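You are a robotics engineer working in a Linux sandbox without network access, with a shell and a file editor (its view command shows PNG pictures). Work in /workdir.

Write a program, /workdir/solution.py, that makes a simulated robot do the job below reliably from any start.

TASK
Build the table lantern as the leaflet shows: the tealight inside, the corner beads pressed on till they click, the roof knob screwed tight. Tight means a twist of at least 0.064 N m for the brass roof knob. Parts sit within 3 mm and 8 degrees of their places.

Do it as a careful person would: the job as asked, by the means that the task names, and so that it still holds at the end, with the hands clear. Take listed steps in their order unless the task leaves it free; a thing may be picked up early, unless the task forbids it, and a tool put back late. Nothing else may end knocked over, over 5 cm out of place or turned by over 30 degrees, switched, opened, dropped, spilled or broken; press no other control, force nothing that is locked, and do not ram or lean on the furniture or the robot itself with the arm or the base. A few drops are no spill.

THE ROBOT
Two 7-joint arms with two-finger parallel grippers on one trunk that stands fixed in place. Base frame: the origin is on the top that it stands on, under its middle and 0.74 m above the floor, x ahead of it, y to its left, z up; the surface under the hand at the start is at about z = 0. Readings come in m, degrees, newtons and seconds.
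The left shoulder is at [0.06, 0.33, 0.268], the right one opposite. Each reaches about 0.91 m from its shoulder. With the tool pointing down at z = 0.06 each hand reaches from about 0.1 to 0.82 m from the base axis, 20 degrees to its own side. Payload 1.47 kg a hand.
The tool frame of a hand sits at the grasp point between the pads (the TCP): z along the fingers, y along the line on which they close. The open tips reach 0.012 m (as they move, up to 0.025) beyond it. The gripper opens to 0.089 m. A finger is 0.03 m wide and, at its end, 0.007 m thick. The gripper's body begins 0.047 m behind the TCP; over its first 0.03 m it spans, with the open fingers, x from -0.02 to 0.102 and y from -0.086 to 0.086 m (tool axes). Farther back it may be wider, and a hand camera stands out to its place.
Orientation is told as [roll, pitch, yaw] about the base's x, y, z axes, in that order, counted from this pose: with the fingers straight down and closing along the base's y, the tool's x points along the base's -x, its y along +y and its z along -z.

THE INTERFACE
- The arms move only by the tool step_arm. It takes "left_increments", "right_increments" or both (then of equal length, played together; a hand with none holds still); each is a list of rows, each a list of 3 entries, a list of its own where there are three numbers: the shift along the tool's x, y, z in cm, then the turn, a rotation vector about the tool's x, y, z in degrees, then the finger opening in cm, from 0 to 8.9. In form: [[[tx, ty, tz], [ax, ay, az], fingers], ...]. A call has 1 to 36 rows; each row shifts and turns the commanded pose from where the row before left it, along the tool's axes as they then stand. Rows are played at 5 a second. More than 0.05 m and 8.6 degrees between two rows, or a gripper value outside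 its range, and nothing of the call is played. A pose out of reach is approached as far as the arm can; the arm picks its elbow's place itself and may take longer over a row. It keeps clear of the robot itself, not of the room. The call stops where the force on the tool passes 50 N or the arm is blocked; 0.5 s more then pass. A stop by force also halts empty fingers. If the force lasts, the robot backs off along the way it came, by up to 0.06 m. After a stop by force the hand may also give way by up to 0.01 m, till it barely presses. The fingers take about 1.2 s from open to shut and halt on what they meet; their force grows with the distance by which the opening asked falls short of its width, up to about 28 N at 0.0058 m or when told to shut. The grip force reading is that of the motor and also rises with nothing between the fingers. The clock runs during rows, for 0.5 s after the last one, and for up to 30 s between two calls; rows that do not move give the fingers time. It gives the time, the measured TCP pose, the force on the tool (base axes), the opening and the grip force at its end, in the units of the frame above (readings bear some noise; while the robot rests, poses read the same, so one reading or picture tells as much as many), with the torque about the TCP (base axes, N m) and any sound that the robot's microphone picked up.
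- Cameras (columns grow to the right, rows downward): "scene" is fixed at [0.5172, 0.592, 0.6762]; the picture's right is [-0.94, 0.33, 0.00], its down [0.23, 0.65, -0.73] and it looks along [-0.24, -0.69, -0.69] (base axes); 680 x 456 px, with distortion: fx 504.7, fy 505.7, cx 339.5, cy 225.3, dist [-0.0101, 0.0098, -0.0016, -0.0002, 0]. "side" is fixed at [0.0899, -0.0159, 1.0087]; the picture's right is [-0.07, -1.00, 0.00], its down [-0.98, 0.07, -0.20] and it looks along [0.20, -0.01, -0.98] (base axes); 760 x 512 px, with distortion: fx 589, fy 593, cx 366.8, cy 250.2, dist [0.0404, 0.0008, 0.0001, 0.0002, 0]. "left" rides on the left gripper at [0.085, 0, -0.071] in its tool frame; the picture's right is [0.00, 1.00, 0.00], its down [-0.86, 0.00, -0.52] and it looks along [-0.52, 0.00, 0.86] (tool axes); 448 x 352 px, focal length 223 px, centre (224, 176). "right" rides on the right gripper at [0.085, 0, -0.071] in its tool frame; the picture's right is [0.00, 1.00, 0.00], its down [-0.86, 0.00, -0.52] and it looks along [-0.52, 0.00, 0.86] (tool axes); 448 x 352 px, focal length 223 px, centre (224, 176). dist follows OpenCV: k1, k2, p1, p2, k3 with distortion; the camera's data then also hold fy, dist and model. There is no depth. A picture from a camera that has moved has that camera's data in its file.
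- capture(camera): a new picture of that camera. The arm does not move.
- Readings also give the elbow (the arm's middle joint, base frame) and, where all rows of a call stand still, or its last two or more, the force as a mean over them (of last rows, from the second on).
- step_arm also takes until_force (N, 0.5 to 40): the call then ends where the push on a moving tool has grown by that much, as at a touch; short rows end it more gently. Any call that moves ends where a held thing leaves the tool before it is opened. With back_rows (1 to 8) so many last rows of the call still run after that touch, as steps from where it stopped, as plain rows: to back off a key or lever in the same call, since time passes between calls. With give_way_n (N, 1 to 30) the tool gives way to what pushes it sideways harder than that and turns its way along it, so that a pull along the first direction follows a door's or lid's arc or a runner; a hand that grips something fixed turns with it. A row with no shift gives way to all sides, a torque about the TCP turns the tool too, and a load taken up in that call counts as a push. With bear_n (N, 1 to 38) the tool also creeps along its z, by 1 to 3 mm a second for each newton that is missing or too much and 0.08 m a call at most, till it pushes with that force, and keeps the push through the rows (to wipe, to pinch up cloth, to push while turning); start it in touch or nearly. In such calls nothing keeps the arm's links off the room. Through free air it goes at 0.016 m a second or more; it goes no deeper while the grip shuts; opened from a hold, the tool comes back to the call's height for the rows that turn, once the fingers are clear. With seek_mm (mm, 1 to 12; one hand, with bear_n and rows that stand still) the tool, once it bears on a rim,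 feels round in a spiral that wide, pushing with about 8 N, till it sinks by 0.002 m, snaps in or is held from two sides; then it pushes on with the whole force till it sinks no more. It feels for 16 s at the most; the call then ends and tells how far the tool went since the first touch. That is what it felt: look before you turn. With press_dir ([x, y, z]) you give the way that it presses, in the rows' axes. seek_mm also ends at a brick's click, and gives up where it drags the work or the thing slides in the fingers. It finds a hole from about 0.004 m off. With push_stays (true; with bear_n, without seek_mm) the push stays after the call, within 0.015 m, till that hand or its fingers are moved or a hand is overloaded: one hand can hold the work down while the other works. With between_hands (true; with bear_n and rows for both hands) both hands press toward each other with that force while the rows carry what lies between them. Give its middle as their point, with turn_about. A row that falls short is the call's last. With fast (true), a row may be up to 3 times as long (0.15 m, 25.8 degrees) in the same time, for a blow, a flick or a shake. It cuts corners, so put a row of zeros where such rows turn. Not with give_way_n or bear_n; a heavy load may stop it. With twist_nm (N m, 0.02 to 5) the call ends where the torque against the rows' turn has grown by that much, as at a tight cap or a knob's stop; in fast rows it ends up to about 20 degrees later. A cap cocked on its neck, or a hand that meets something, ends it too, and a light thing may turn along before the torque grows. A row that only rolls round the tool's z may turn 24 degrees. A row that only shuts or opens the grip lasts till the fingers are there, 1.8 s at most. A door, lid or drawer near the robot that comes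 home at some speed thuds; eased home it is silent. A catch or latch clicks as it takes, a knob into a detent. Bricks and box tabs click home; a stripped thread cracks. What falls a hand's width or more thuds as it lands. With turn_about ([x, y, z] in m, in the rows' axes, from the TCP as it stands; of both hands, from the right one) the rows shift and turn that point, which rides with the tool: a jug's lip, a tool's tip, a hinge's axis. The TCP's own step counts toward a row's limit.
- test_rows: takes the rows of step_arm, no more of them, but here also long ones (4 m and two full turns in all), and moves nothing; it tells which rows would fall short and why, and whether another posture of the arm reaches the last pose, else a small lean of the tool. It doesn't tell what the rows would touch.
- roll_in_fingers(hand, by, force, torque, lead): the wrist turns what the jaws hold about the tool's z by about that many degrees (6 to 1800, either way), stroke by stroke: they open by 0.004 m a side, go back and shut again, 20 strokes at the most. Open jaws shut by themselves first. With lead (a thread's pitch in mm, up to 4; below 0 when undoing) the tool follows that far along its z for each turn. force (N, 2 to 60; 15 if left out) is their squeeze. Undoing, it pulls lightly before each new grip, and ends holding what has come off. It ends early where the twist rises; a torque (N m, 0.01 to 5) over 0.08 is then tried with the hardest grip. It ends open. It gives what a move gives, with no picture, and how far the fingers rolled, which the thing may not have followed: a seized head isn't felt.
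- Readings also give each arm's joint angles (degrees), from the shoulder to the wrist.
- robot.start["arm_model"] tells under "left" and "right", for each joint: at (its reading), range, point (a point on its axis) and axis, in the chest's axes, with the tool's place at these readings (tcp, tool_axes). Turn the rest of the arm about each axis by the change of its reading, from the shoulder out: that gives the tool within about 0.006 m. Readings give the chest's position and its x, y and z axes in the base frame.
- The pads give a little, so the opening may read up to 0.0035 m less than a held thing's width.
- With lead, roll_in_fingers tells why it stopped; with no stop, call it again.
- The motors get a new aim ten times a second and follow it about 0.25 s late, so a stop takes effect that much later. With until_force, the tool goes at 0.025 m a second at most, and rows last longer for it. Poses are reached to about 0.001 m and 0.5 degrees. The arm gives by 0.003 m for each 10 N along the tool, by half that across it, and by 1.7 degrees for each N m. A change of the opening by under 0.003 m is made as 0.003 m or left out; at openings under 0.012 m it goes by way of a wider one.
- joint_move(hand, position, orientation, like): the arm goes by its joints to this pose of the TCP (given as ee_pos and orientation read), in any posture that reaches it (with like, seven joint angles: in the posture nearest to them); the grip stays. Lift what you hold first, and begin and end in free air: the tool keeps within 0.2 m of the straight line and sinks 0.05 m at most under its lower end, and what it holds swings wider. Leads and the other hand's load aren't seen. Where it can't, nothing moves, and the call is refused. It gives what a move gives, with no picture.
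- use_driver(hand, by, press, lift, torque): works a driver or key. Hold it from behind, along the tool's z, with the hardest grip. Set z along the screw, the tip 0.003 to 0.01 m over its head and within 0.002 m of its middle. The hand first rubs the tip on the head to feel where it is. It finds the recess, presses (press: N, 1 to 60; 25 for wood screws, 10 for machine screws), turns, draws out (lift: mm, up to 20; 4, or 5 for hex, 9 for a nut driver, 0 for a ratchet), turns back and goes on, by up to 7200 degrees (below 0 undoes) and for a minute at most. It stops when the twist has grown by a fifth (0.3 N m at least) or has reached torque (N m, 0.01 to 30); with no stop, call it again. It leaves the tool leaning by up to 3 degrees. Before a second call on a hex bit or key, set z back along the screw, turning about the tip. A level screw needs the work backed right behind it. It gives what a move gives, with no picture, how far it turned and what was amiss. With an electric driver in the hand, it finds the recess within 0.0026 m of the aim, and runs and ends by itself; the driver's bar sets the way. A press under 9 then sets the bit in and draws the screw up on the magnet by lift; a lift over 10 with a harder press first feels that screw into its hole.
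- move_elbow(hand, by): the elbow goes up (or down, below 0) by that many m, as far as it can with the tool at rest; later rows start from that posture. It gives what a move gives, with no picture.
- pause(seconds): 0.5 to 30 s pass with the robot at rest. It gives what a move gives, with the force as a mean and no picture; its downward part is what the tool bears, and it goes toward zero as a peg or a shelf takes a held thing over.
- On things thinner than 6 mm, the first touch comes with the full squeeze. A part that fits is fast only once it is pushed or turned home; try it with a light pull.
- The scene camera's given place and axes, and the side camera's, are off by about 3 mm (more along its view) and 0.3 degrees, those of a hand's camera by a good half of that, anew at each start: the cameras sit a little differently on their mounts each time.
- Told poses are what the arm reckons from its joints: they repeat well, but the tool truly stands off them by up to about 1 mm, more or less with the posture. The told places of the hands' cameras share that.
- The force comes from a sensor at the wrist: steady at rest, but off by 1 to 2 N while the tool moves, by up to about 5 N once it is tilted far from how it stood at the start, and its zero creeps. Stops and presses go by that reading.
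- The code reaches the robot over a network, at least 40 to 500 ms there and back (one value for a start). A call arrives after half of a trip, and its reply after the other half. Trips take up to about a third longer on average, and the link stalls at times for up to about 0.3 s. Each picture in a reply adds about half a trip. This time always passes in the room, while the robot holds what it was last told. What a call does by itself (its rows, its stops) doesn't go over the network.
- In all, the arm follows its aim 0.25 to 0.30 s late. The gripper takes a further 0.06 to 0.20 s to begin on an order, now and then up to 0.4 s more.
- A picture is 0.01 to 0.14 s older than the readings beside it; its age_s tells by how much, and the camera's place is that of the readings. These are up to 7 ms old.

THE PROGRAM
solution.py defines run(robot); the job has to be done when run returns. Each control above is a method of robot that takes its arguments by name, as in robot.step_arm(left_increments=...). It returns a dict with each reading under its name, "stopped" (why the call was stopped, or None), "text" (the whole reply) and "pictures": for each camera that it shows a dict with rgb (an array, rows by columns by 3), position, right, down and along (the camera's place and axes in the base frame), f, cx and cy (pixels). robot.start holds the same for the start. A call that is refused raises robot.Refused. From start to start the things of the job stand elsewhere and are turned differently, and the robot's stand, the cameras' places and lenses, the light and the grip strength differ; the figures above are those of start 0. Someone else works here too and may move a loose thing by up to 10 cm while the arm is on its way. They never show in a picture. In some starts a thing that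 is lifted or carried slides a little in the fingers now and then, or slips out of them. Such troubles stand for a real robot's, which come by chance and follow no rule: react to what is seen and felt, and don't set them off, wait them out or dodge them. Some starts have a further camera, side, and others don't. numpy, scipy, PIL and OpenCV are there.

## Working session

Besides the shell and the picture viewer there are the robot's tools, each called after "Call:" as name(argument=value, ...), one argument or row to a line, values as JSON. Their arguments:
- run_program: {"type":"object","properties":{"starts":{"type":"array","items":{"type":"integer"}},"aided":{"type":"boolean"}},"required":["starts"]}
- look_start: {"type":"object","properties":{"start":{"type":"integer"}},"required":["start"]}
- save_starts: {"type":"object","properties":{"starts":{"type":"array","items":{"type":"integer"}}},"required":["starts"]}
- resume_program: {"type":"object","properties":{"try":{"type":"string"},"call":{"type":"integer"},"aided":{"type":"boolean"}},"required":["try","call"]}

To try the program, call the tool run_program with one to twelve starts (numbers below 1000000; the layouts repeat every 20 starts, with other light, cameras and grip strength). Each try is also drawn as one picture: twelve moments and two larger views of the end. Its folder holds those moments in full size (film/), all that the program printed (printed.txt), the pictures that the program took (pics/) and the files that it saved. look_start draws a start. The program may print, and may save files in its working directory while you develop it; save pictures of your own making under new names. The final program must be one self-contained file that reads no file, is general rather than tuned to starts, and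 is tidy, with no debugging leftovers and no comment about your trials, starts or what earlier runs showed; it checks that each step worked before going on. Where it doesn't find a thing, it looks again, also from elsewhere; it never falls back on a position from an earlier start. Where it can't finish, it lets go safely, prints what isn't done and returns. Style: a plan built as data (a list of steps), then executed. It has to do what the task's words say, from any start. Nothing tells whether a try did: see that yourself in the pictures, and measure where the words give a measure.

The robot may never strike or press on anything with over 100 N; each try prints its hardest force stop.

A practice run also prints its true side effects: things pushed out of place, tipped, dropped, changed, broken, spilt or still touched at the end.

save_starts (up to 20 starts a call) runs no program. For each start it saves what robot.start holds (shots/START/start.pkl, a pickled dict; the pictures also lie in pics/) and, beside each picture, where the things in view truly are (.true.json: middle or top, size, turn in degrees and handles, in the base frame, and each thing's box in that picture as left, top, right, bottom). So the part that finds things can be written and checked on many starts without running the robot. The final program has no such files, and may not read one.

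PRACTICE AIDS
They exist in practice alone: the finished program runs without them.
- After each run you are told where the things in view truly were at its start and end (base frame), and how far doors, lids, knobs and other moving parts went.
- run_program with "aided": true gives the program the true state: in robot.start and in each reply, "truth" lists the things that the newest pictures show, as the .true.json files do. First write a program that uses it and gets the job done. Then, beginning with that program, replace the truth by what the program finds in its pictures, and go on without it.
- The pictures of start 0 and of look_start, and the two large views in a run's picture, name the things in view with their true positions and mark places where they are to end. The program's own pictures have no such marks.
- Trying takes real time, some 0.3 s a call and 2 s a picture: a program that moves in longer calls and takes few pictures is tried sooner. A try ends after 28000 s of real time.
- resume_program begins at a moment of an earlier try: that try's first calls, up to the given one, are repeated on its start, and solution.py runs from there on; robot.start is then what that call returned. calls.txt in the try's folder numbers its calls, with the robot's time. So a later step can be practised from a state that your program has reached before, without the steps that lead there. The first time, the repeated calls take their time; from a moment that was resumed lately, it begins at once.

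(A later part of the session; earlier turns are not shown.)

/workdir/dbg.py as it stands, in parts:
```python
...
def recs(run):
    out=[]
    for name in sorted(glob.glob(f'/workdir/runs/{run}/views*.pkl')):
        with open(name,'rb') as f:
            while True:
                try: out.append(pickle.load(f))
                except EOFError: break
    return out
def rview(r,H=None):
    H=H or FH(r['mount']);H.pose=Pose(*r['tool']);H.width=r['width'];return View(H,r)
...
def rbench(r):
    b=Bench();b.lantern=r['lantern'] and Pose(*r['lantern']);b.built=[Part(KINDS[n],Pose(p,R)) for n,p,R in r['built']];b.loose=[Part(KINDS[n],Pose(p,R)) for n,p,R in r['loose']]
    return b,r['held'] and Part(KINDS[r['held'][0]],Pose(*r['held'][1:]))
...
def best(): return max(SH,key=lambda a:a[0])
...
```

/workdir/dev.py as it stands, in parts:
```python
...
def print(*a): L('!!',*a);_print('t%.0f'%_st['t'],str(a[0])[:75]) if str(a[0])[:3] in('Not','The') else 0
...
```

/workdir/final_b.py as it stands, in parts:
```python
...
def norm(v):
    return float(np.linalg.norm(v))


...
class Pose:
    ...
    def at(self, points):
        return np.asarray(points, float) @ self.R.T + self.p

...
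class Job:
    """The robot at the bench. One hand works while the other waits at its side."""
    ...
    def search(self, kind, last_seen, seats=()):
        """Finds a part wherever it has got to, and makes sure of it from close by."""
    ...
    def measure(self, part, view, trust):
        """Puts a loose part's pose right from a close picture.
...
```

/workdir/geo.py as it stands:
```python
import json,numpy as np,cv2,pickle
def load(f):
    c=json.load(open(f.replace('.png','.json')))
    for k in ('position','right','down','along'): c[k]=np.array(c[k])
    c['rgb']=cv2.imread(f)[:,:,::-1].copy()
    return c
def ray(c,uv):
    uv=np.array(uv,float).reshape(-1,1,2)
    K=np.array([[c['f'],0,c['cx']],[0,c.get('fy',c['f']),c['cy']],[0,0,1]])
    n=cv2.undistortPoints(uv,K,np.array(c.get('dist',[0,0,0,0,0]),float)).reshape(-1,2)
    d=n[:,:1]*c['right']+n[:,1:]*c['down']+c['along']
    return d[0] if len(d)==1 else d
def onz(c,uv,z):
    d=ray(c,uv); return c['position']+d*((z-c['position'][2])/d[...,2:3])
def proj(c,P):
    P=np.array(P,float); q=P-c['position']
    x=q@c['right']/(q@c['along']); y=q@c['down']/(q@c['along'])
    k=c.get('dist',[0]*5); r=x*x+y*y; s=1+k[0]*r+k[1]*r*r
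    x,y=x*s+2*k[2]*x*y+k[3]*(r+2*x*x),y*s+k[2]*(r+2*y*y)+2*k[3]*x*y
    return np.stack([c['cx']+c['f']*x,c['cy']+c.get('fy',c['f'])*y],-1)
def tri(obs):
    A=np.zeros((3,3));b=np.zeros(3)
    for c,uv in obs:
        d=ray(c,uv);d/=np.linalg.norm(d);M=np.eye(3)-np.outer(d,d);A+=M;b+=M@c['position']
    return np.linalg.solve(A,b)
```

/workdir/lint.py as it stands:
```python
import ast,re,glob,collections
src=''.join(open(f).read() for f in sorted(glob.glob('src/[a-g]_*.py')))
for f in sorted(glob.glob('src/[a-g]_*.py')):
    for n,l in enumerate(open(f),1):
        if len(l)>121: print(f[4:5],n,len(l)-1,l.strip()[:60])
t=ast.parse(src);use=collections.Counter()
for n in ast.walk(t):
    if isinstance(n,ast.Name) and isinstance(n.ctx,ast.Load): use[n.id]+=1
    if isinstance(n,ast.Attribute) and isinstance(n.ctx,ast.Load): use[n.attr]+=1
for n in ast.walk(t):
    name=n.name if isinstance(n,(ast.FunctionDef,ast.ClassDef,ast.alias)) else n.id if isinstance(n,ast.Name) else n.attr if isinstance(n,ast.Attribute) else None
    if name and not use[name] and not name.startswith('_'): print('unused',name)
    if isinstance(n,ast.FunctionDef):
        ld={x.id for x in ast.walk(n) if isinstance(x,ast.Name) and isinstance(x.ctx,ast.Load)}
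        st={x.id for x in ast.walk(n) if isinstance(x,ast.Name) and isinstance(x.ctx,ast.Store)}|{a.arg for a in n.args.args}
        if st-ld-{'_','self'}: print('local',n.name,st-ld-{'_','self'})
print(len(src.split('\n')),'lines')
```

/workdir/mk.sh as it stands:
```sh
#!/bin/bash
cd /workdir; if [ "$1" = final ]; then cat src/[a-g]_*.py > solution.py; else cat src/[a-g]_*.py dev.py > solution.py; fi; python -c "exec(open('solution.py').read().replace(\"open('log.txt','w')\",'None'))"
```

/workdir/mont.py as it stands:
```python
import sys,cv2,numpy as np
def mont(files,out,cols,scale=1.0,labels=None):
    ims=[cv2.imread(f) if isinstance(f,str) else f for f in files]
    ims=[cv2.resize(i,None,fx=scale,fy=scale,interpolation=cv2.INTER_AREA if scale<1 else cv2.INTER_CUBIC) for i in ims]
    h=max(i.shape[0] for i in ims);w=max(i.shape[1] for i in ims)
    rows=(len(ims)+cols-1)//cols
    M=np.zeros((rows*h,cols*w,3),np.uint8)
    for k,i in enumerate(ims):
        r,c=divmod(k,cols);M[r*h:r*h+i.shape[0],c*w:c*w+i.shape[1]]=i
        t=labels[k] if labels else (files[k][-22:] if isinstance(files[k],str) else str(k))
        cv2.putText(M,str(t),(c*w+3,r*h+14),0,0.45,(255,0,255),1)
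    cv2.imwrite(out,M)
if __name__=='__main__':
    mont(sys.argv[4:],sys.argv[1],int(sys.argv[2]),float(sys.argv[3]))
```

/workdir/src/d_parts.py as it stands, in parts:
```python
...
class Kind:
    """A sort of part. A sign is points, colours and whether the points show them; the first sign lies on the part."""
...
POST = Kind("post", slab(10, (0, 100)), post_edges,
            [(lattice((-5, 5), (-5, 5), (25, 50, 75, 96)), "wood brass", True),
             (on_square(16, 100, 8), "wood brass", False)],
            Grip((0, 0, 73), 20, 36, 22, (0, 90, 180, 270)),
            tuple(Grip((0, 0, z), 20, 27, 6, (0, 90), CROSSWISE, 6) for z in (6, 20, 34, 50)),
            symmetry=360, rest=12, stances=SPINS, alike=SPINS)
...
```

```bash
cd /workdir && cat > t80.py <<'E'
from dbg import *
import re,sys
new=Kind.edges_at
def old(self,pose): return self.edges_in_rack if abs(pose.p[2]-self.rest)<3 and pose.lean<10 else self.edges_anywhere
tot=[]
for d in sorted(sum((glob.glob(f'runs/{r}_*') for r in sys.argv[1].split(',')),[])):
    last=-1;R=None;row=[]
    for l in open(d+'/log.txt'):
        m=re.search(r'look (\d+)',l)
        if m: last=int(m[1])
        if ' part post' in l:
            R=R or recs(d[5:]);r=R[last];b,_=rbench(r);v=rview(r)
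            P=[p for p in b.loose if p.kind is POST and p.pose.lean>45 and norm((p.pose.at(POST.middle)-v.tool.p)[:2])<110]
            if not P: continue
            j=Job.__new__(Job);j.bench=b;o=[]
            for f in (old,new):
                Kind.edges_at=f;SH.clear();p=P[0];keep=p.pose
                try: j.measure(p,v,0)
                except Missing: pass
                p.pose=keep;o.append(best()[0])
            tot.append(o);row.append('%s %.2f/%.2f'%(l.split()[0],*o))
    if row: print(d[5:],'; '.join(row))
t=np.array(tot);print(t.mean(0),(t<.4).sum(0),len(t))
E
python t80.py 046,049,053; awk '$1>=562 && $1<=870' runs/053_start6/log.txt | grep "look\|locate\|choose\|part\|held\|!!\|lower\|set_down" | sed 's/ q7.*//; s/(first.*//' | cut -c1-130 | tail -n +8 | head -34
```

```text
046_start131 494 0.93/0.97; 500 0.98/0.98
046_start135 274 0.89/0.95; 282 1.00/0.98; 289 0.95/0.95; 318 0.93/0.92; 320 0.91/0.89; 328 0.93/0.90; 363 1.00/1.00; 369 1.00/1.00
049_start153 469 0.89/0.95; 475 0.96/0.95
049_start160 499 0.71/0.90; 506 0.66/0.85
053_start0 313 0.95/0.95; 318 0.95/0.89; 636 0.43/0.50; 642 0.48/0.45; 840 0.27/0.39; 909 0.84/0.91; 914 0.82/0.83; 1065 0.91/0.91; 1071 0.23/0.27
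053_start1 375 0.92/0.96; 381 0.97/0.98
053_start2 245 0.93/0.94; 251 0.89/0.83
053_start5 222 0.89/0.91; 228 0.89/0.83; 614 0.50/0.80; 620 0.70/0.78; 707 0.93/0.88; 713 0.55/0.62; 875 0.98/0.98; 881 0.91/0.89; 1208 0.98/0.97; 1214 0.84/0.91
053_start6 221 0.86/0.89; 227 0.80/0.81; 643 0.79/0.80; 670 0.57/0.67; 676 0.51/0.61; 860 0.31/0.60; 866 0.23/0.36; 957 0.73/0.77; 963 0.50/0.50; 1045 0.93/0.94; 1050 0.95/0.98
053_start9 675 0.95/1.00; 681 0.93/0.91
[0.79 0.83] [4 3] 50
  620   look 65 l [486.  84. 152.] yaw -86 tilt 0
  620     locate 4 post c[490.3  24.2  18.3] lean 81 z[ 0.5  -0.85  0.16] y[ 0.28 -0.01 -0.96]  share 0.67 
  632     choose ('r', 'post c[490.3  24.2  18.3] lean 99 z[-0.5   0.85 -0.16] y[-0.28  0.01  0.96] ', 'tilt 14/105 w20') cpu 0.4
  643   look 66 r [482. -18. 142.] yaw -58 tilt 15
  643     part post [-0.96 -0.42  0.04] share 0.80 
  651 !! post 4 onto its rod: stopped in row 1 (right hand): the force on the tool changed by as much as was asked; the commanded 
  661     choose ('r', 'post c[491.8  24.1  18.2] lean 81 z[ 0.5  -0.85  0.16] y[ 0.28 -0.02 -0.96] ', 'tilt 14/75 w20') cpu 0.5
  670   look 67 r [456.  31. 130.] yaw -58 tilt 14
  670     part post [-0.78  0.13 -0.06] share 0.67 
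  676   look 68 r [477.  43.  33.] yaw -57 tilt 14
  676     part post [0.32 0.57 0.02] share 0.61 
  697   look 69 l [369. 212. 407.] yaw -160 tilt 27
  697     part post [0. 0. 0.] share 0.33 
  709 !! post 4 onto its rod: the post is not where it was
  717   look 70 l [370. 212. 408.] yaw -160 tilt 26
  717     part post [0. 0. 0.] share 0.35 
  730 !! post 4 onto its rod: the post is not where it was
  748   look 71 r [ 291. -239.   59.] yaw 120 tilt 15
  748     held [ 1.82 -0.07  1.44 -0.09  0.78  0.24] share 0.55 
  751     lower -1.0 off [0.65 0.07] F [0.0, -0.5, -0.3] () stop
  755     set_down [ 305.   -263.3    10.    -79.85   49.35   93.43] 
  762   look 72 r [ 304. -263.  308.] yaw -105 tilt 0
  768   look 73 r [ 305. -263.  308.] yaw 135 tilt 0
  768     locate 2 post c[ 278.7 -219.6   20.4] lean 87 z[-0.5   0.87  0.04] y[0.26 0.1  0.96]  share 0.98 
  782   look 74 r [ 223. -196.  156.] yaw -23 tilt 0
  791   look 75 r [ 298. -163.  155.] yaw -108 tilt 0
  801   look 76 r [ 336. -238.  156.] yaw 162 tilt 0
  810   look 77 r [ 265. -278.  155.] yaw 77 tilt 0
  810     locate 4 post c[ 280.2 -217.4   15.2] lean 90 z[-0.5   0.86  0.  ] y[ 0.33  0.2  -0.92]  share 0.88 
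  824     choose ('l', 'post c[ 280.2 -217.4   15.2] lean 90 z[ 0.5  -0.86 -0.  ] y[-0.33 -0.2   0.92] ', 'tilt 37/120 w20') cpu 1
  833 !! post 4 onto its rod: the arm fell short
  847     choose ('r', 'post c[ 280.2 -217.4   15.2] lean 90 z[ 0.5  -0.86 -0.  ] y[-0.33 -0.2   0.92] ', 'tilt 37/60 w20') cpu 0.
  860   look 78 r [ 231. -225.  126.] yaw 120 tilt 37
  860     part post [ 0.28 -1.09  0.  ] share 0.60 
```

```bash
cd /workdir && ./mk.sh final && python lint.py && cp solution.py final_c.py && diff final_b.py final_c.py; grep -c "Dropper\|pickle\|truth" solution.py
```

```text
local frame_edges {'eye'}
unused run
unused numpy
local take_stock {'step'}
local calibrate {'step'}
local stand_back {'step'}
1976 lines
662a663,665
>         """The edges to look for at a pose; of a fallen post just the outline, as either end may be its top."""
>         if self is POST and pose.lean > 45:
>             return lambda eye: outline(eye, self.solid, ANY, 4)
0
```

Call:
run_program(
  starts=[190,191,192,193,194,195,196,197,198,199,200,201],
)

```text
start 190: the program ran to its end; ended at 1139 s after 503 calls; force stops 0; side effects: none; picture: runs/054_start190/film.png
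truly, at the start (base frame, m): lantern base middle [0.343, -0.02, 0.066], turned -89.0 degrees; brass tealight dish middle [0.336, -0.163, 0.007], turned -169.0 degrees; tealight middle [0.141, -0.084, 0.009], turned 52.0 degrees; grooved post middle [0.465, 0.299, 0.062], turned 98.0 degrees; grooved post middle [0.472, 0.245, 0.062], turned -172.0 degrees; grooved post middle [0.479, 0.192, 0.062], turned 98.0 degrees; grooved post middle [0.486, 0.138, 0.062], turned -172.0 degrees; red window panel middle [0.487, -0.174, 0.052], turned -89.0 degrees; yellow window panel middle [0.408, -0.291, 0.052], turned -89.0 degrees; green window panel middle [0.488, -0.29, 0.052], turned -89.0 degrees; blue window panel middle [0.407, -0.175, 0.052], turned -89.0 degrees; square frame middle [0.256, 0.218, 0.019], turned -59.0 degrees; copper roof middle [0.201, -0.263, 0.029], turned 168.0 degrees; white corner bead middle [0.469, -0.033, 0.008], turned 52.0 degrees; white corner bead middle [0.232, -0.108, 0.008], turned 0.0 degrees; white corner bead middle [0.55, -0.282, 0.008], turned 72.0 degrees
truly, at the end (base frame, m): lantern base middle [0.346, -0.019, 0.066], turned -90.0 degrees; brass tealight dish middle [0.347, -0.018, 0.021], turned -75.0 degrees; tealight middle [0.347, -0.018, 0.026], turned 112.0 degrees; grooved post middle [0.296, 0.031, 0.064], turned -89.0 degrees; grooved post middle [0.396, 0.032, 0.064], turned -179.0 degrees; grooved post middle [0.297, -0.069, 0.064], turned -1.0 degrees; grooved post middle [0.397, -0.068, 0.064], turned 90.0 degrees; red window panel middle [0.297, -0.019, 0.066], turned -89.0 degrees; yellow window panel middle [0.347, -0.068, 0.066], turned -179.0 degrees; green window panel middle [0.397, -0.018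, 0.066], turned -90.0 degrees; blue window panel middle [0.346, 0.031, 0.066], turned 0.0 degrees; square frame middle [0.346, -0.018, 0.119], turned -90.0 degrees; copper roof middle [0.347, -0.018, 0.145], turned 180.0 degrees; white corner bead middle [0.397, -0.068, 0.131], turned 55.0 degrees; white corner bead middle [0.297, -0.069, 0.131], turned -7.0 degrees; white corner bead middle [0.296, 0.031, 0.131], turned 130.0 degrees
The lantern is built.

start 191: the program ran to its end; ended at 1413 s after 624 calls; force stops 0; side effects: none; picture: runs/054_start191/film.png
truly, at the start (base frame, m): lantern base middle [0.233, 0.014, 0.066], turned -99.0 degrees; brass tealight dish middle [0.33, -0.287, 0.007], turned 52.0 degrees; tealight middle [0.406, -0.027, 0.009], turned -29.0 degrees; grooved post middle [0.476, 0.285, 0.062], turned 91.0 degrees; grooved post middle [0.477, 0.231, 0.062], turned -179.0 degrees; grooved post middle [0.478, 0.177, 0.062], turned 91.0 degrees; grooved post middle [0.479, 0.123, 0.062], turned -179.0 degrees; red window panel middle [0.494, -0.157, 0.052], turned -90.0 degrees; yellow window panel middle [0.414, -0.273, 0.052], turned -90.0 degrees; green window panel middle [0.494, -0.273, 0.052], turned -90.0 degrees; blue window panel middle [0.414, -0.157, 0.052], turned -90.0 degrees; square frame middle [0.262, 0.207, 0.019], turned -61.0 degrees; copper roof middle [0.215, -0.226, 0.029], turned 80.0 degrees; white corner bead middle [0.382, 0.238, 0.008], turned -40.0 degrees; white corner bead middle [0.302, -0.163, 0.008], turned 56.0 degrees; white corner bead middle [0.58, -0.262, 0.008], turned -111.0 degrees
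truly, at the end (base frame, m): lantern base middle [0.236, 0.019, 0.066], turned -102.0 degrees; brass tealight dish middle [0.236, 0.019, 0.021], turned 69.0 degrees; tealight middle [0.236, 0.02, 0.026], turned -4.0 degrees; grooved post middle [0.296, 0.057, 0.064], turned 168.0 degrees; grooved post middle [0.198, 0.079, 0.064], turned -103.0 degrees; grooved post middle [0.177, -0.019, 0.064], turned -12.0 degrees; grooved post middle [0.275, -0.041, 0.064], turned 77.0 degrees; red window panel middle [0.187, 0.029, 0.066], turned -102.0 degrees; yellow window panel middle [0.226, -0.03, 0.066], turned -12.0 degrees; green window panel middle [0.286, 0.008, 0.066], turned -102.0 degrees; blue window panel middle [0.247, 0.068, 0.066], turned -12.0 degrees; square frame middle [0.237, 0.019, 0.119], turned -102.0 degrees; copper roof middle [0.237, 0.019, 0.145], turned 77.0 degrees; white corner bead middle [0.275, -0.041, 0.131], turned -114.0 degrees; white corner bead middle [0.296, 0.057, 0.131], turned 73.0 degrees; white corner bead middle [0.177, -0.019, 0.131], turned -65.0 degrees
bead 4 pressed on till it clicks: the bead is not where it was
The lantern is built.

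start 192: the program ran to its end; ended at 1522 s after 800 calls; force stops 0; side effects: none; picture: runs/054_start192/film.png
truly, at the start (base frame, m): lantern base middle [0.218, 0.018, 0.066], turned -149.0 degrees; brass tealight dish middle [-0.009, -0.184, 0.007], turned 161.0 degrees; tealight middle [0.049, -0.103, 0.009], turned 165.0 degrees; grooved post middle [0.332, 0.318, 0.062], turned 92.0 degrees; grooved post middle [0.334, 0.264, 0.062], turned -178.0 degrees; grooved post middle [0.337, 0.21, 0.062], turned 92.0 degrees; grooved post middle [0.339, 0.156, 0.062], turned -178.0 degrees; red window panel middle [0.396, -0.185, 0.052], turned -88.0 degrees; yellow window panel middle [0.32, -0.304, 0.052], turned -88.0 degrees; green window panel middle [0.4, -0.301, 0.052], turned -88.0 degrees; blue window panel middle [0.316, -0.188, 0.052], turned -88.0 degrees; square frame middle [0.217, 0.21, 0.019], turned -90.0 degrees; copper roof middle [0.223, -0.364, 0.029], turned 178.0 degrees; white corner bead middle [0.125, 0.158, 0.008], turned 134.0 degrees; white corner bead middle [0.391, 0.018, 0.008], turned -75.0 degrees; white corner bead middle [0.387, -0.028, 0.008], turned -124.0 degrees
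truly, at the end (base frame, m): lantern base middle [0.222, 0.022, 0.066], turned -149.0 degrees; brass tealight dish middle [0.222, 0.022, 0.021], turned 136.0 degrees; tealight middle [0.223, 0.022, 0.026], turned 136.0 degrees; grooved post middle [0.291, 0.006, 0.064], turned 122.0 degrees; grooved post middle [0.205, -0.046, 0.064], turned 31.0 degrees; grooved post middle [0.153, 0.039, 0.064], turned -58.0 degrees; grooved post middle [0.239, 0.091, 0.064], turned -148.0 degrees; red window panel middle [0.18, -0.004, 0.066], turned -59.0 degrees; yellow window panel middle [0.248, -0.021, 0.066], turned -149.0 degrees; green window panel middle [0.265, 0.048, 0.066], turned -59.0 degrees; blue window panel middle [0.196, 0.065, 0.066], turned -149.0 degrees; square frame middle [0.222, 0.023, 0.119], turned -148.0 degrees; copper roof middle [0.222, 0.023, 0.145], turned -59.0 degrees; white corner bead middle [0.291, 0.006, 0.131], turned -171.0 degrees; white corner bead middle [0.239, 0.091, 0.131], turned -103.0 degrees; white corner bead middle [0.153, 0.039, 0.131], turned -157.0 degrees
post 1 onto its rod: the post has left the fingers
bead 3 pressed on till it clicks: the bead is not where it was
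bead 3 pressed on till it clicks: the bead has left the fingers
roof onto the frame: the roof does not go in
The lantern is built.

start 193: the program ran to its end; ended at 1273 s after 567 calls; force stops 0; side effects: none; picture: runs/054_start193/film.png
truly, at the start (base frame, m): lantern base middle [0.301, -0.034, 0.066], turned -93.0 degrees; brass tealight dish middle [0.012, -0.094, 0.007], turned -77.0 degrees; tealight middle [0.164, -0.167, 0.009], turned -133.0 degrees; grooved post middle [0.431, 0.261, 0.062], turned 79.0 degrees; grooved post middle [0.42, 0.208, 0.062], turned 169.0 degrees; grooved post middle [0.41, 0.155, 0.062], turned 79.0 degrees; grooved post middle [0.399, 0.102, 0.062], turned 169.0 degrees; red window panel middle [0.445, -0.207, 0.052], turned -90.0 degrees; yellow window panel middle [0.365, -0.323, 0.052], turned -90.0 degrees; green window panel middle [0.444, -0.323, 0.052], turned -90.0 degrees; blue window panel middle [0.365, -0.207, 0.052], turned -90.0 degrees; square frame middle [0.193, 0.165, 0.019], turned -104.0 degrees; copper roof middle [0.188, -0.336, 0.029], turned -179.0 degrees; white corner bead middle [0.405, -0.082, 0.008], turned 45.0 degrees; white corner bead middle [0.274, -0.202, 0.008], turned -33.0 degrees; white corner bead middle [0.409, -0.021, 0.008], turned 112.0 degrees
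truly, at the end (base frame, m): lantern base middle [0.303, -0.033, 0.066], turned -93.0 degrees; brass tealight dish middle [0.303, -0.033, 0.021], turned -139.0 degrees; tealight middle [0.303, -0.033, 0.026], turned 134.0 degrees; grooved post middle [0.351, -0.086, 0.064], turned 87.0 degrees; grooved post middle [0.251, -0.081, 0.064], turned -3.0 degrees; grooved post middle [0.256, 0.02, 0.064], turned -92.0 degrees; grooved post middle [0.356, 0.015, 0.064], turned 177.0 degrees; red window panel middle [0.253, -0.031, 0.066], turned -93.0 degrees; yellow window panel middle [0.301, -0.083, 0.066], turned 177.0 degrees; green window panel middle [0.353, -0.036, 0.066], turned -93.0 degrees; blue window panel middle [0.306, 0.017, 0.066], turned -3.0 degrees; square frame middle [0.304, -0.033, 0.119], turned 177.0 degrees; copper roof middle [0.304, -0.033, 0.145], turned 177.0 degrees; white corner bead middle [0.251, -0.08, 0.131], turned 72.0 degrees; white corner bead middle [0.355, 0.015, 0.131], turned 8.0 degrees; white corner bead middle [0.351, -0.085, 0.131], turned 110.0 degrees
The lantern is built.

start 194: the program ran to its end; ended at 999 s after 508 calls; force stops 0; side effects: none; picture: runs/054_start194/film.png
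truly, at the start (base frame, m): lantern base middle [0.322, 0.018, 0.066], turned 169.0 degrees; brass tealight dish middle [0.347, -0.249, 0.007], turned 179.0 degrees; tealight middle [0.558, -0.256, 0.009], turned -2.0 degrees; grooved post middle [0.495, 0.227, 0.062], turned 90.0 degrees; grooved post middle [0.494, 0.173, 0.062], turned 180.0 degrees; grooved post middle [0.494, 0.119, 0.062], turned 90.0 degrees; grooved post middle [0.494, 0.065, 0.062], turned 180.0 degrees; red window panel middle [0.494, -0.157, 0.052], turned -90.0 degrees; yellow window panel middle [0.414, -0.273, 0.052], turned -90.0 degrees; green window panel middle [0.494, -0.273, 0.052], turned -90.0 degrees; blue window panel middle [0.414, -0.157, 0.052], turned -90.0 degrees; square frame middle [0.359, 0.253, 0.019], turned -114.0 degrees; copper roof middle [0.205, -0.353, 0.029], turned 165.0 degrees; white corner bead middle [0.325, -0.137, 0.008], turned 8.0 degrees; white corner bead middle [0.362, -0.168, 0.008], turned 37.0 degrees; white corner bead middle [0.484, -0.041, 0.008], turned 126.0 degrees
truly, at the end (base frame, m): lantern base middle [0.324, 0.018, 0.066], turned 167.0 degrees; brass tealight dish middle [0.324, 0.018, 0.021], turned -103.0 degrees; tealight middle [0.324, 0.018, 0.026], turned 75.0 degrees; grooved post middle [0.286, 0.078, 0.064], turned -103.0 degrees; grooved post middle [0.264, -0.02, 0.064], turned -12.0 degrees; grooved post middle [0.361, -0.042, 0.064], turned 76.0 degrees; grooved post middle [0.384, 0.055, 0.064], turned 167.0 degrees; red window panel middle [0.275, 0.029, 0.066], turned -103.0 degrees; yellow window panel middle [0.313, -0.03, 0.066], turned -13.0 degrees; green window panel middle [0.372, 0.007, 0.066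], turned -103.0 degrees; blue window panel middle [0.335, 0.067, 0.066], turned -13.0 degrees; square frame middle [0.324, 0.018, 0.119], turned -103.0 degrees; copper roof middle [0.324, 0.018, 0.145], turned 166.0 degrees; white corner bead middle [0.384, 0.055, 0.131], turned 25.0 degrees; white corner bead middle [0.286, 0.078, 0.131], turned 49.0 degrees; white corner bead middle [0.264, -0.02, 0.131], turned 113.0 degrees
The lantern is built.

start 195: the program ran to its end; ended at 1628 s after 848 calls; force stops 0; side effects: none; picture: runs/054_start195/film.png
truly, at the start (base frame, m): lantern base middle [0.337, -0.031, 0.066], turned -95.0 degrees; brass tealight dish middle [0.214, -0.08, 0.007], turned -120.0 degrees; tealight middle [0.27, -0.192, 0.009], turned -52.0 degrees; grooved post middle [0.434, 0.247, 0.062], turned 105.0 degrees; grooved post middle [0.448, 0.195, 0.062], turned -165.0 degrees; grooved post middle [0.463, 0.143, 0.062], turned 105.0 degrees; grooved post middle [0.477, 0.091, 0.062], turned -165.0 degrees; red window panel middle [0.48, -0.183, 0.052], turned -89.0 degrees; yellow window panel middle [0.403, -0.301, 0.052], turned -89.0 degrees; green window panel middle [0.482, -0.299, 0.052], turned -89.0 degrees; blue window panel middle [0.4, -0.185, 0.052], turned -89.0 degrees; square frame middle [0.317, 0.16, 0.019], turned -90.0 degrees; copper roof middle [0.259, -0.293, 0.029], turned 174.0 degrees; white corner bead middle [0.188, 0.162, 0.008], turned 132.0 degrees; white corner bead middle [0.439, -0.053, 0.008], turned -169.0 degrees; white corner bead middle [0.158, -0.207, 0.008], turned -98.0 degrees
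truly, at the end (base frame, m): lantern base middle [0.338, -0.028, 0.066], turned -97.0 degrees; brass tealight dish middle [0.338, -0.028, 0.021], turned -91.0 degrees; tealight middle [0.338, -0.028, 0.026], turned -13.0 degrees; grooved post middle [0.295, 0.028, 0.064], turned -97.0 degrees; grooved post middle [0.395, 0.016, 0.064], turned 173.0 degrees; grooved post middle [0.283, -0.072, 0.064], turned -7.0 degrees; grooved post middle [0.382, -0.084, 0.064], turned 83.0 degrees; red window panel middle [0.289, -0.022, 0.066], turned 83.0 degrees; yellow window panel middle [0.332, -0.078, 0.066], turned -7.0 degrees; green window panel middle [0.389, -0.034, 0.066], turned -97.0 degrees; blue window panel middle [0.345, 0.021, 0.066], turned -7.0 degrees; square frame middle [0.339, -0.028, 0.119], turned -97.0 degrees; copper roof middle [0.339, -0.028, 0.145], turned -98.0 degrees; white corner bead middle [0.394, 0.016, 0.131], turned 132.0 degrees; white corner bead middle [0.382, -0.084, 0.131], turned -93.0 degrees; white corner bead middle [0.295, 0.028, 0.131], turned -75.0 degrees
tealight into the dish: the tealight has left the fingers
yellow panel between its posts: the yellow panel has left the fingers
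bead 4 pressed on till it clicks: the bead is not where it was
knob screwed tight: the knob has left the fingers
knob screwed tight: the knob is not where it was
The lantern is built.

start 196: the program ran to its end; ended at 1113 s after 600 calls; force stops 0; side effects: none; picture: runs/054_start196/film.png
truly, at the start (base frame, m): lantern base middle [0.364, -0.286, 0.066], turned -87.0 degrees; brass tealight dish middle [0.275, -0.527, 0.007], turned 155.0 degrees; tealight middle [0.292, -0.434, 0.009], turned 33.0 degrees; grooved post middle [0.445, 0.015, 0.062], turned 108.0 degrees; grooved post middle [0.462, -0.036, 0.062], turned -162.0 degrees; grooved post middle [0.478, -0.087, 0.062], turned 108.0 degrees; grooved post middle [0.495, -0.139, 0.062], turned -162.0 degrees; red window panel middle [0.473, -0.506, 0.052], turned -91.0 degrees; yellow window panel middle [0.392, -0.622, 0.052], turned -91.0 degrees; green window panel middle [0.472, -0.622, 0.052], turned -91.0 degrees; blue window panel middle [0.393, -0.506, 0.052], turned -91.0 degrees; square frame middle [0.245, -0.09, 0.019], turned -88.0 degrees; copper roof middle [0.07, -0.521, 0.029], turned -47.0 degrees; white corner bead middle [0.366, -0.171, 0.008], turned -50.0 degrees; white corner bead middle [0.222, -0.418, 0.008], turned 132.0 degrees; white corner bead middle [0.259, -0.37, 0.008], turned 88.0 degrees
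truly, at the end (base frame, m): lantern base middle [0.365, -0.28, 0.066], turned -89.0 degrees; brass tealight dish middle [0.365, -0.28, 0.021], turned -172.0 degrees; tealight middle [0.365, -0.279, 0.026], turned 94.0 degrees; grooved post middle [0.316, -0.331, 0.064], turned 1.0 degrees; grooved post middle [0.314, -0.231, 0.064], turned -88.0 degrees; grooved post middle [0.414, -0.229, 0.064], turned -179.0 degrees; grooved post middle [0.416, -0.329, 0.064], turned 91.0 degrees; red window panel middle [0.315, -0.281, 0.066], turned -89.0 degrees; yellow window panel middle [0.366, -0.33, 0.066], turned 1.0 degrees; green window panel middle [0.415, -0.279, 0.066], turned -88.0 degrees; blue window panel middle [0.364, -0.23, 0.066], turned -179.0 degrees; square frame middle [0.365, -0.28, 0.119], turned -179.0 degrees; copper roof middle [0.365, -0.28, 0.145], turned 1.0 degrees; white corner bead middle [0.314, -0.231, 0.131], turned -80.0 degrees; white corner bead middle [0.414, -0.229, 0.131], turned 159.0 degrees; white corner bead middle [0.316, -0.331, 0.131], turned 89.0 degrees
roof onto the frame: the roof has left the fingers
roof onto the frame: the roof has left the fingers
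The lantern is built.

start 197: the program ran to its end; ended at 1497 s after 694 calls; force stops 0; side effects: none; picture: runs/054_start197/film.png
truly, at the start (base frame, m): lantern base middle [0.338, 0.03, 0.066], turned 96.0 degrees; brass tealight dish middle [0.224, -0.222, 0.007], turned 160.0 degrees; tealight middle [0.17, 0.016, 0.009], turned -110.0 degrees; grooved post middle [0.471, 0.292, 0.062], turned 91.0 degrees; grooved post middle [0.471, 0.238, 0.062], turned -179.0 degrees; grooved post middle [0.472, 0.184, 0.062], turned 91.0 degrees; grooved post middle [0.472, 0.13, 0.062], turned -179.0 degrees; red window panel middle [0.494, -0.157, 0.052], turned -90.0 degrees; yellow window panel middle [0.414, -0.273, 0.052], turned -90.0 degrees; green window panel middle [0.494, -0.273, 0.052], turned -90.0 degrees; blue window panel middle [0.414, -0.157, 0.052], turned -90.0 degrees; square frame middle [0.266, 0.229, 0.019], turned -81.0 degrees; copper roof middle [0.242, -0.354, 0.029], turned 95.0 degrees; white corner bead middle [0.473, -0.014, 0.008], turned -39.0 degrees; white corner bead middle [0.375, 0.315, 0.008], turned 96.0 degrees; white corner bead middle [0.185, -0.041, 0.008], turned 167.0 degrees
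truly, at the end (base frame, m): lantern base middle [0.338, 0.032, 0.066], turned 96.0 degrees; brass tealight dish middle [0.338, 0.032, 0.021], turned -158.0 degrees; tealight middle [0.339, 0.032, 0.026], turned -135.0 degrees; grooved post middle [0.382, 0.087, 0.064], turned -174.0 degrees; grooved post middle [0.282, 0.076, 0.064], turned -84.0 degrees; grooved post middle [0.294, -0.024, 0.064], turned 96.0 degrees; grooved post middle [0.394, -0.012, 0.064], turned 96.0 degrees; red window panel middle [0.288, 0.026, 0.066], turned -83.0 degrees; yellow window panel middle [0.344, -0.018, 0.066], turned 7.0 degrees; green window panel middle [0.388, 0.037, 0.066], turned -84.0 degrees; blue window panel middle [0.332, 0.081, 0.066], turned -173.0 degrees; square frame middle [0.338, 0.032, 0.119], turned -84.0 degrees; copper roof middle [0.338, 0.032, 0.145], turned -175.0 degrees; white corner bead middle [0.393, -0.012, 0.131], turned -30.0 degrees; white corner bead middle [0.294, -0.024, 0.131], turned 94.0 degrees; white corner bead middle [0.382, 0.087, 0.131], turned 174.0 degrees
post 3 onto its rod: the post has left the fingers
post 3 onto its rod: stopped in row 1 (left hand): the force on the tool changed by as much as was asked; the commanded pose now lies on the row's line, as far along as the tool got
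post 3 onto its rod: the post is not where it was
roof onto the frame: the roof does not go in
The lantern is built.

start 198: the program ran to its end; ended at 1079 s after 551 calls; force stops 0; side effects: none; picture: runs/054_start198/film.png
truly, at the start (base frame, m): lantern base middle [0.269, 0.016, 0.066], turned 93.0 degrees; brass tealight dish middle [0.099, -0.048, 0.007], turned -36.0 degrees; tealight middle [0.263, -0.169, 0.009], turned -148.0 degrees; grooved post middle [0.475, 0.32, 0.062], turned 78.0 degrees; grooved post middle [0.464, 0.267, 0.062], turned 168.0 degrees; grooved post middle [0.453, 0.214, 0.062], turned 78.0 degrees; grooved post middle [0.442, 0.162, 0.062], turned 168.0 degrees; red window panel middle [0.465, -0.173, 0.052], turned -85.0 degrees; yellow window panel middle [0.396, -0.296, 0.052], turned -85.0 degrees; green window panel middle [0.475, -0.288, 0.052], turned -85.0 degrees; blue window panel middle [0.385, -0.18, 0.052], turned -85.0 degrees; square frame middle [0.293, 0.206, 0.019], turned -78.0 degrees; copper roof middle [0.279, -0.336, 0.029], turned 35.0 degrees; white corner bead middle [0.474, 0.057, 0.008], turned 148.0 degrees; white corner bead middle [0.244, -0.101, 0.008], turned -172.0 degrees; white corner bead middle [0.598, -0.258, 0.008], turned 20.0 degrees
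truly, at the end (base frame, m): lantern base middle [0.27, 0.014, 0.066], turned 92.0 degrees; brass tealight dish middle [0.27, 0.014, 0.021], turned -34.0 degrees; tealight middle [0.27, 0.014, 0.026], turned -176.0 degrees; grooved post middle [0.318, 0.066, 0.064], turned -178.0 degrees; grooved post middle [0.219, 0.063, 0.064], turned -88.0 degrees; grooved post middle [0.322, -0.034, 0.064], turned 92.0 degrees; grooved post middle [0.222, -0.037, 0.064], turned 2.0 degrees; red window panel middle [0.221, 0.012, 0.066], turned -88.0 degrees; yellow window panel middle [0.272, -0.036, 0.066], turned 2.0 degrees; green window panel middle [0.32, 0.015, 0.066], turned -88.0 degrees; blue window panel middle [0.269, 0.064, 0.066], turned 2.0 degrees; square frame middle [0.27, 0.014, 0.119], turned -88.0 degrees; copper roof middle [0.271, 0.015, 0.145], turned 91.0 degrees; white corner bead middle [0.218, 0.063, 0.131], turned -156.0 degrees; white corner bead middle [0.322, -0.034, 0.131], turned -110.0 degrees; white corner bead middle [0.318, 0.066, 0.131], turned 57.0 degrees
bead 3 pressed on till it clicks: the bead is not where it was
The lantern is built.

start 199: the program ran to its end; ended at 1193 s after 552 calls; force stops 0; side effects: none; picture: runs/054_start199/film.png
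truly, at the start (base frame, m): lantern base middle [0.335, 0.005, 0.066], turned -174.0 degrees; brass tealight dish middle [0.152, -0.101, 0.007], turned 120.0 degrees; tealight middle [0.344, -0.182, 0.009], turned 112.0 degrees; grooved post middle [0.464, 0.265, 0.062], turned 89.0 degrees; grooved post middle [0.463, 0.211, 0.062], turned 179.0 degrees; grooved post middle [0.462, 0.157, 0.062], turned 89.0 degrees; grooved post middle [0.461, 0.103, 0.062], turned 179.0 degrees; red window panel middle [0.494, -0.157, 0.052], turned -90.0 degrees; yellow window panel middle [0.414, -0.273, 0.052], turned -90.0 degrees; green window panel middle [0.494, -0.273, 0.052], turned -90.0 degrees; blue window panel middle [0.414, -0.157, 0.052], turned -90.0 degrees; square frame middle [0.238, 0.232, 0.019], turned -119.0 degrees; copper roof middle [0.197, -0.216, 0.029], turned -143.0 degrees; white corner bead middle [0.182, 0.108, 0.008], turned 89.0 degrees; white corner bead middle [0.397, 0.135, 0.008], turned -86.0 degrees; white corner bead middle [0.355, -0.326, 0.008], turned -41.0 degrees
truly, at the end (base frame, m): lantern base middle [0.339, 0.005, 0.066], turned -175.0 degrees; brass tealight dish middle [0.338, 0.005, 0.021], turned 125.0 degrees; tealight middle [0.338, 0.005, 0.026], turned 117.0 degrees; grooved post middle [0.385, 0.059, 0.064], turned -175.0 degrees; grooved post middle [0.285, 0.051, 0.064], turned -86.0 degrees; grooved post middle [0.292, -0.049, 0.064], turned 4.0 degrees; grooved post middle [0.393, -0.041, 0.064], turned 94.0 degrees; red window panel middle [0.288, 0.001, 0.066], turned 95.0 degrees; yellow window panel middle [0.343, -0.045, 0.066], turned -175.0 degrees; green window panel middle [0.388, 0.009, 0.066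], turned -86.0 degrees; blue window panel middle [0.335, 0.055, 0.066], turned 4.0 degrees; square frame middle [0.339, 0.005, 0.119], turned -175.0 degrees; copper roof middle [0.339, 0.005, 0.145], turned -86.0 degrees; white corner bead middle [0.384, 0.059, 0.131], turned 69.0 degrees; white corner bead middle [0.392, -0.041, 0.131], turned -110.0 degrees; white corner bead middle [0.285, 0.051, 0.131], turned 26.0 degrees
The lantern is built.

start 200: the program ran to its end; ended at 1114 s after 555 calls; force stops 0; side effects: none; picture: runs/054_start200/film.png
truly, at the start (base frame, m): lantern base middle [0.319, 0.032, 0.066], turned -86.0 degrees; brass tealight dish middle [0.204, -0.095, 0.007], turned -164.0 degrees; tealight middle [0.352, -0.096, 0.009], turned 9.0 degrees; grooved post middle [0.478, 0.272, 0.062], turned 95.0 degrees; grooved post middle [0.483, 0.219, 0.062], turned -175.0 degrees; grooved post middle [0.487, 0.165, 0.062], turned 95.0 degrees; grooved post middle [0.492, 0.111, 0.062], turned -175.0 degrees; red window panel middle [0.494, -0.157, 0.052], turned -90.0 degrees; yellow window panel middle [0.414, -0.273, 0.052], turned -90.0 degrees; green window panel middle [0.494, -0.273, 0.052], turned -90.0 degrees; blue window panel middle [0.414, -0.157, 0.052], turned -90.0 degrees; square frame middle [0.31, 0.222, 0.019], turned -84.0 degrees; copper roof middle [0.226, -0.233, 0.029], turned 30.0 degrees; white corner bead middle [0.499, 0.033, 0.008], turned 75.0 degrees; white corner bead middle [0.447, -0.049, 0.008], turned -39.0 degrees; white corner bead middle [0.189, 0.039, 0.008], turned 111.0 degrees
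truly, at the end (base frame, m): lantern base middle [0.325, 0.033, 0.066], turned -89.0 degrees; brass tealight dish middle [0.326, 0.033, 0.021], turned -164.0 degrees; tealight middle [0.325, 0.033, 0.026], turned 51.0 degrees; grooved post middle [0.374, 0.084, 0.064], turned -179.0 degrees; grooved post middle [0.274, 0.082, 0.064], turned -89.0 degrees; grooved post middle [0.276, -0.018, 0.064], turned 1.0 degrees; grooved post middle [0.376, -0.017, 0.064], turned 91.0 degrees; red window panel middle [0.275, 0.032, 0.066], turned 91.0 degrees; yellow window panel middle [0.326, -0.017, 0.066], turned -179.0 degrees; green window panel middle [0.375, 0.033, 0.066], turned -89.0 degrees; blue window panel middle [0.324, 0.083, 0.066], turned 1.0 degrees; square frame middle [0.325, 0.033, 0.119], turned -90.0 degrees; copper roof middle [0.325, 0.033, 0.145], turned 0.0 degrees; white corner bead middle [0.274, 0.082, 0.131], turned 106.0 degrees; white corner bead middle [0.276, -0.018, 0.131], turned -6.0 degrees; white corner bead middle [0.374, 0.084, 0.131], turned 83.0 degrees
tealight into the dish: the tealight is not where it was
The lantern is built.

start 201: the program ran to its end; ended at 1222 s after 569 calls; force stops 0; side effects: none; picture: runs/054_start201/film.png
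truly, at the start (base frame, m): lantern base middle [0.331, 0.036, 0.066], turned -100.0 degrees; brass tealight dish middle [0.316, -0.155, 0.007], turned 72.0 degrees; tealight middle [0.089, -0.012, 0.009], turned 70.0 degrees; grooved post middle [0.474, 0.263, 0.062], turned 89.0 degrees; grooved post middle [0.474, 0.209, 0.062], turned 179.0 degrees; grooved post middle [0.473, 0.155, 0.062], turned 89.0 degrees; grooved post middle [0.473, 0.101, 0.062], turned 179.0 degrees; red window panel middle [0.494, -0.157, 0.052], turned -90.0 degrees; yellow window panel middle [0.414, -0.273, 0.052], turned -90.0 degrees; green window panel middle [0.494, -0.273, 0.052], turned -90.0 degrees; blue window panel middle [0.414, -0.157, 0.052], turned -90.0 degrees; square frame middle [0.296, 0.237, 0.019], turned -83.0 degrees; copper roof middle [0.255, -0.255, 0.029], turned 9.0 degrees; white corner bead middle [0.403, 0.203, 0.008], turned 38.0 degrees; white corner bead middle [0.272, -0.073, 0.008], turned -171.0 degrees; white corner bead middle [0.346, -0.097, 0.008], turned 172.0 degrees
truly, at the end (base frame, m): lantern base middle [0.333, 0.038, 0.066], turned -102.0 degrees; brass tealight dish middle [0.334, 0.037, 0.021], turned 92.0 degrees; tealight middle [0.334, 0.038, 0.026], turned 58.0 degrees; grooved post middle [0.393, 0.076, 0.064], turned 168.0 degrees; grooved post middle [0.295, 0.097, 0.064], turned -102.0 degrees; grooved post middle [0.274, -0.001, 0.064], turned -12.0 degrees; grooved post middle [0.372, -0.022, 0.064], turned 77.0 degrees; red window panel middle [0.285, 0.048, 0.066], turned -102.0 degrees; yellow window panel middle [0.323, -0.011, 0.066], turned -12.0 degrees; green window panel middle [0.382, 0.027, 0.066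], turned -102.0 degrees; blue window panel middle [0.344, 0.087, 0.066], turned -12.0 degrees; square frame middle [0.333, 0.038, 0.119], turned -102.0 degrees; copper roof middle [0.333, 0.038, 0.145], turned -13.0 degrees; white corner bead middle [0.393, 0.076, 0.131], turned 25.0 degrees; white corner bead middle [0.274, -0.001, 0.131], turned -121.0 degrees; white corner bead middle [0.295, 0.097, 0.131], turned -139.0 degrees
roof onto the frame: the roof is not where it was
The lantern is built.
```

```bash
cd /workdir && cmp solution.py final_c.py && echo same && ls runs | tail -15 && ls runs/054_start197 && cat runs/054_start197/printed.txt | tail -60
```

```text
same
053_start5
053_start6
053_start9
054_start190
054_start191
054_start192
054_start193
054_start194
054_start195
054_start196
054_start197
054_start198
054_start199
054_start200
054_start201
calls.txt
film
film.png
pics
printed.txt
solution.py
post 3 onto its rod: the post has left the fingers
post 3 onto its rod: stopped in row 1 (left hand): the force on the tool changed by as much as was asked; the commanded pose now lies on the row's line, as far along as the tool got
post 3 onto its rod: the post is not where it was
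roof onto the frame: the roof does not go in
The lantern is built.
```

```bash
cd /workdir && cat runs/054_start192/printed.txt | tail -60
```

```text
post 1 onto its rod: the post has left the fingers
bead 3 pressed on till it clicks: the bead is not where it was
bead 3 pressed on till it clicks: the bead has left the fingers
roof onto the frame: the roof does not go in
The lantern is built.
```

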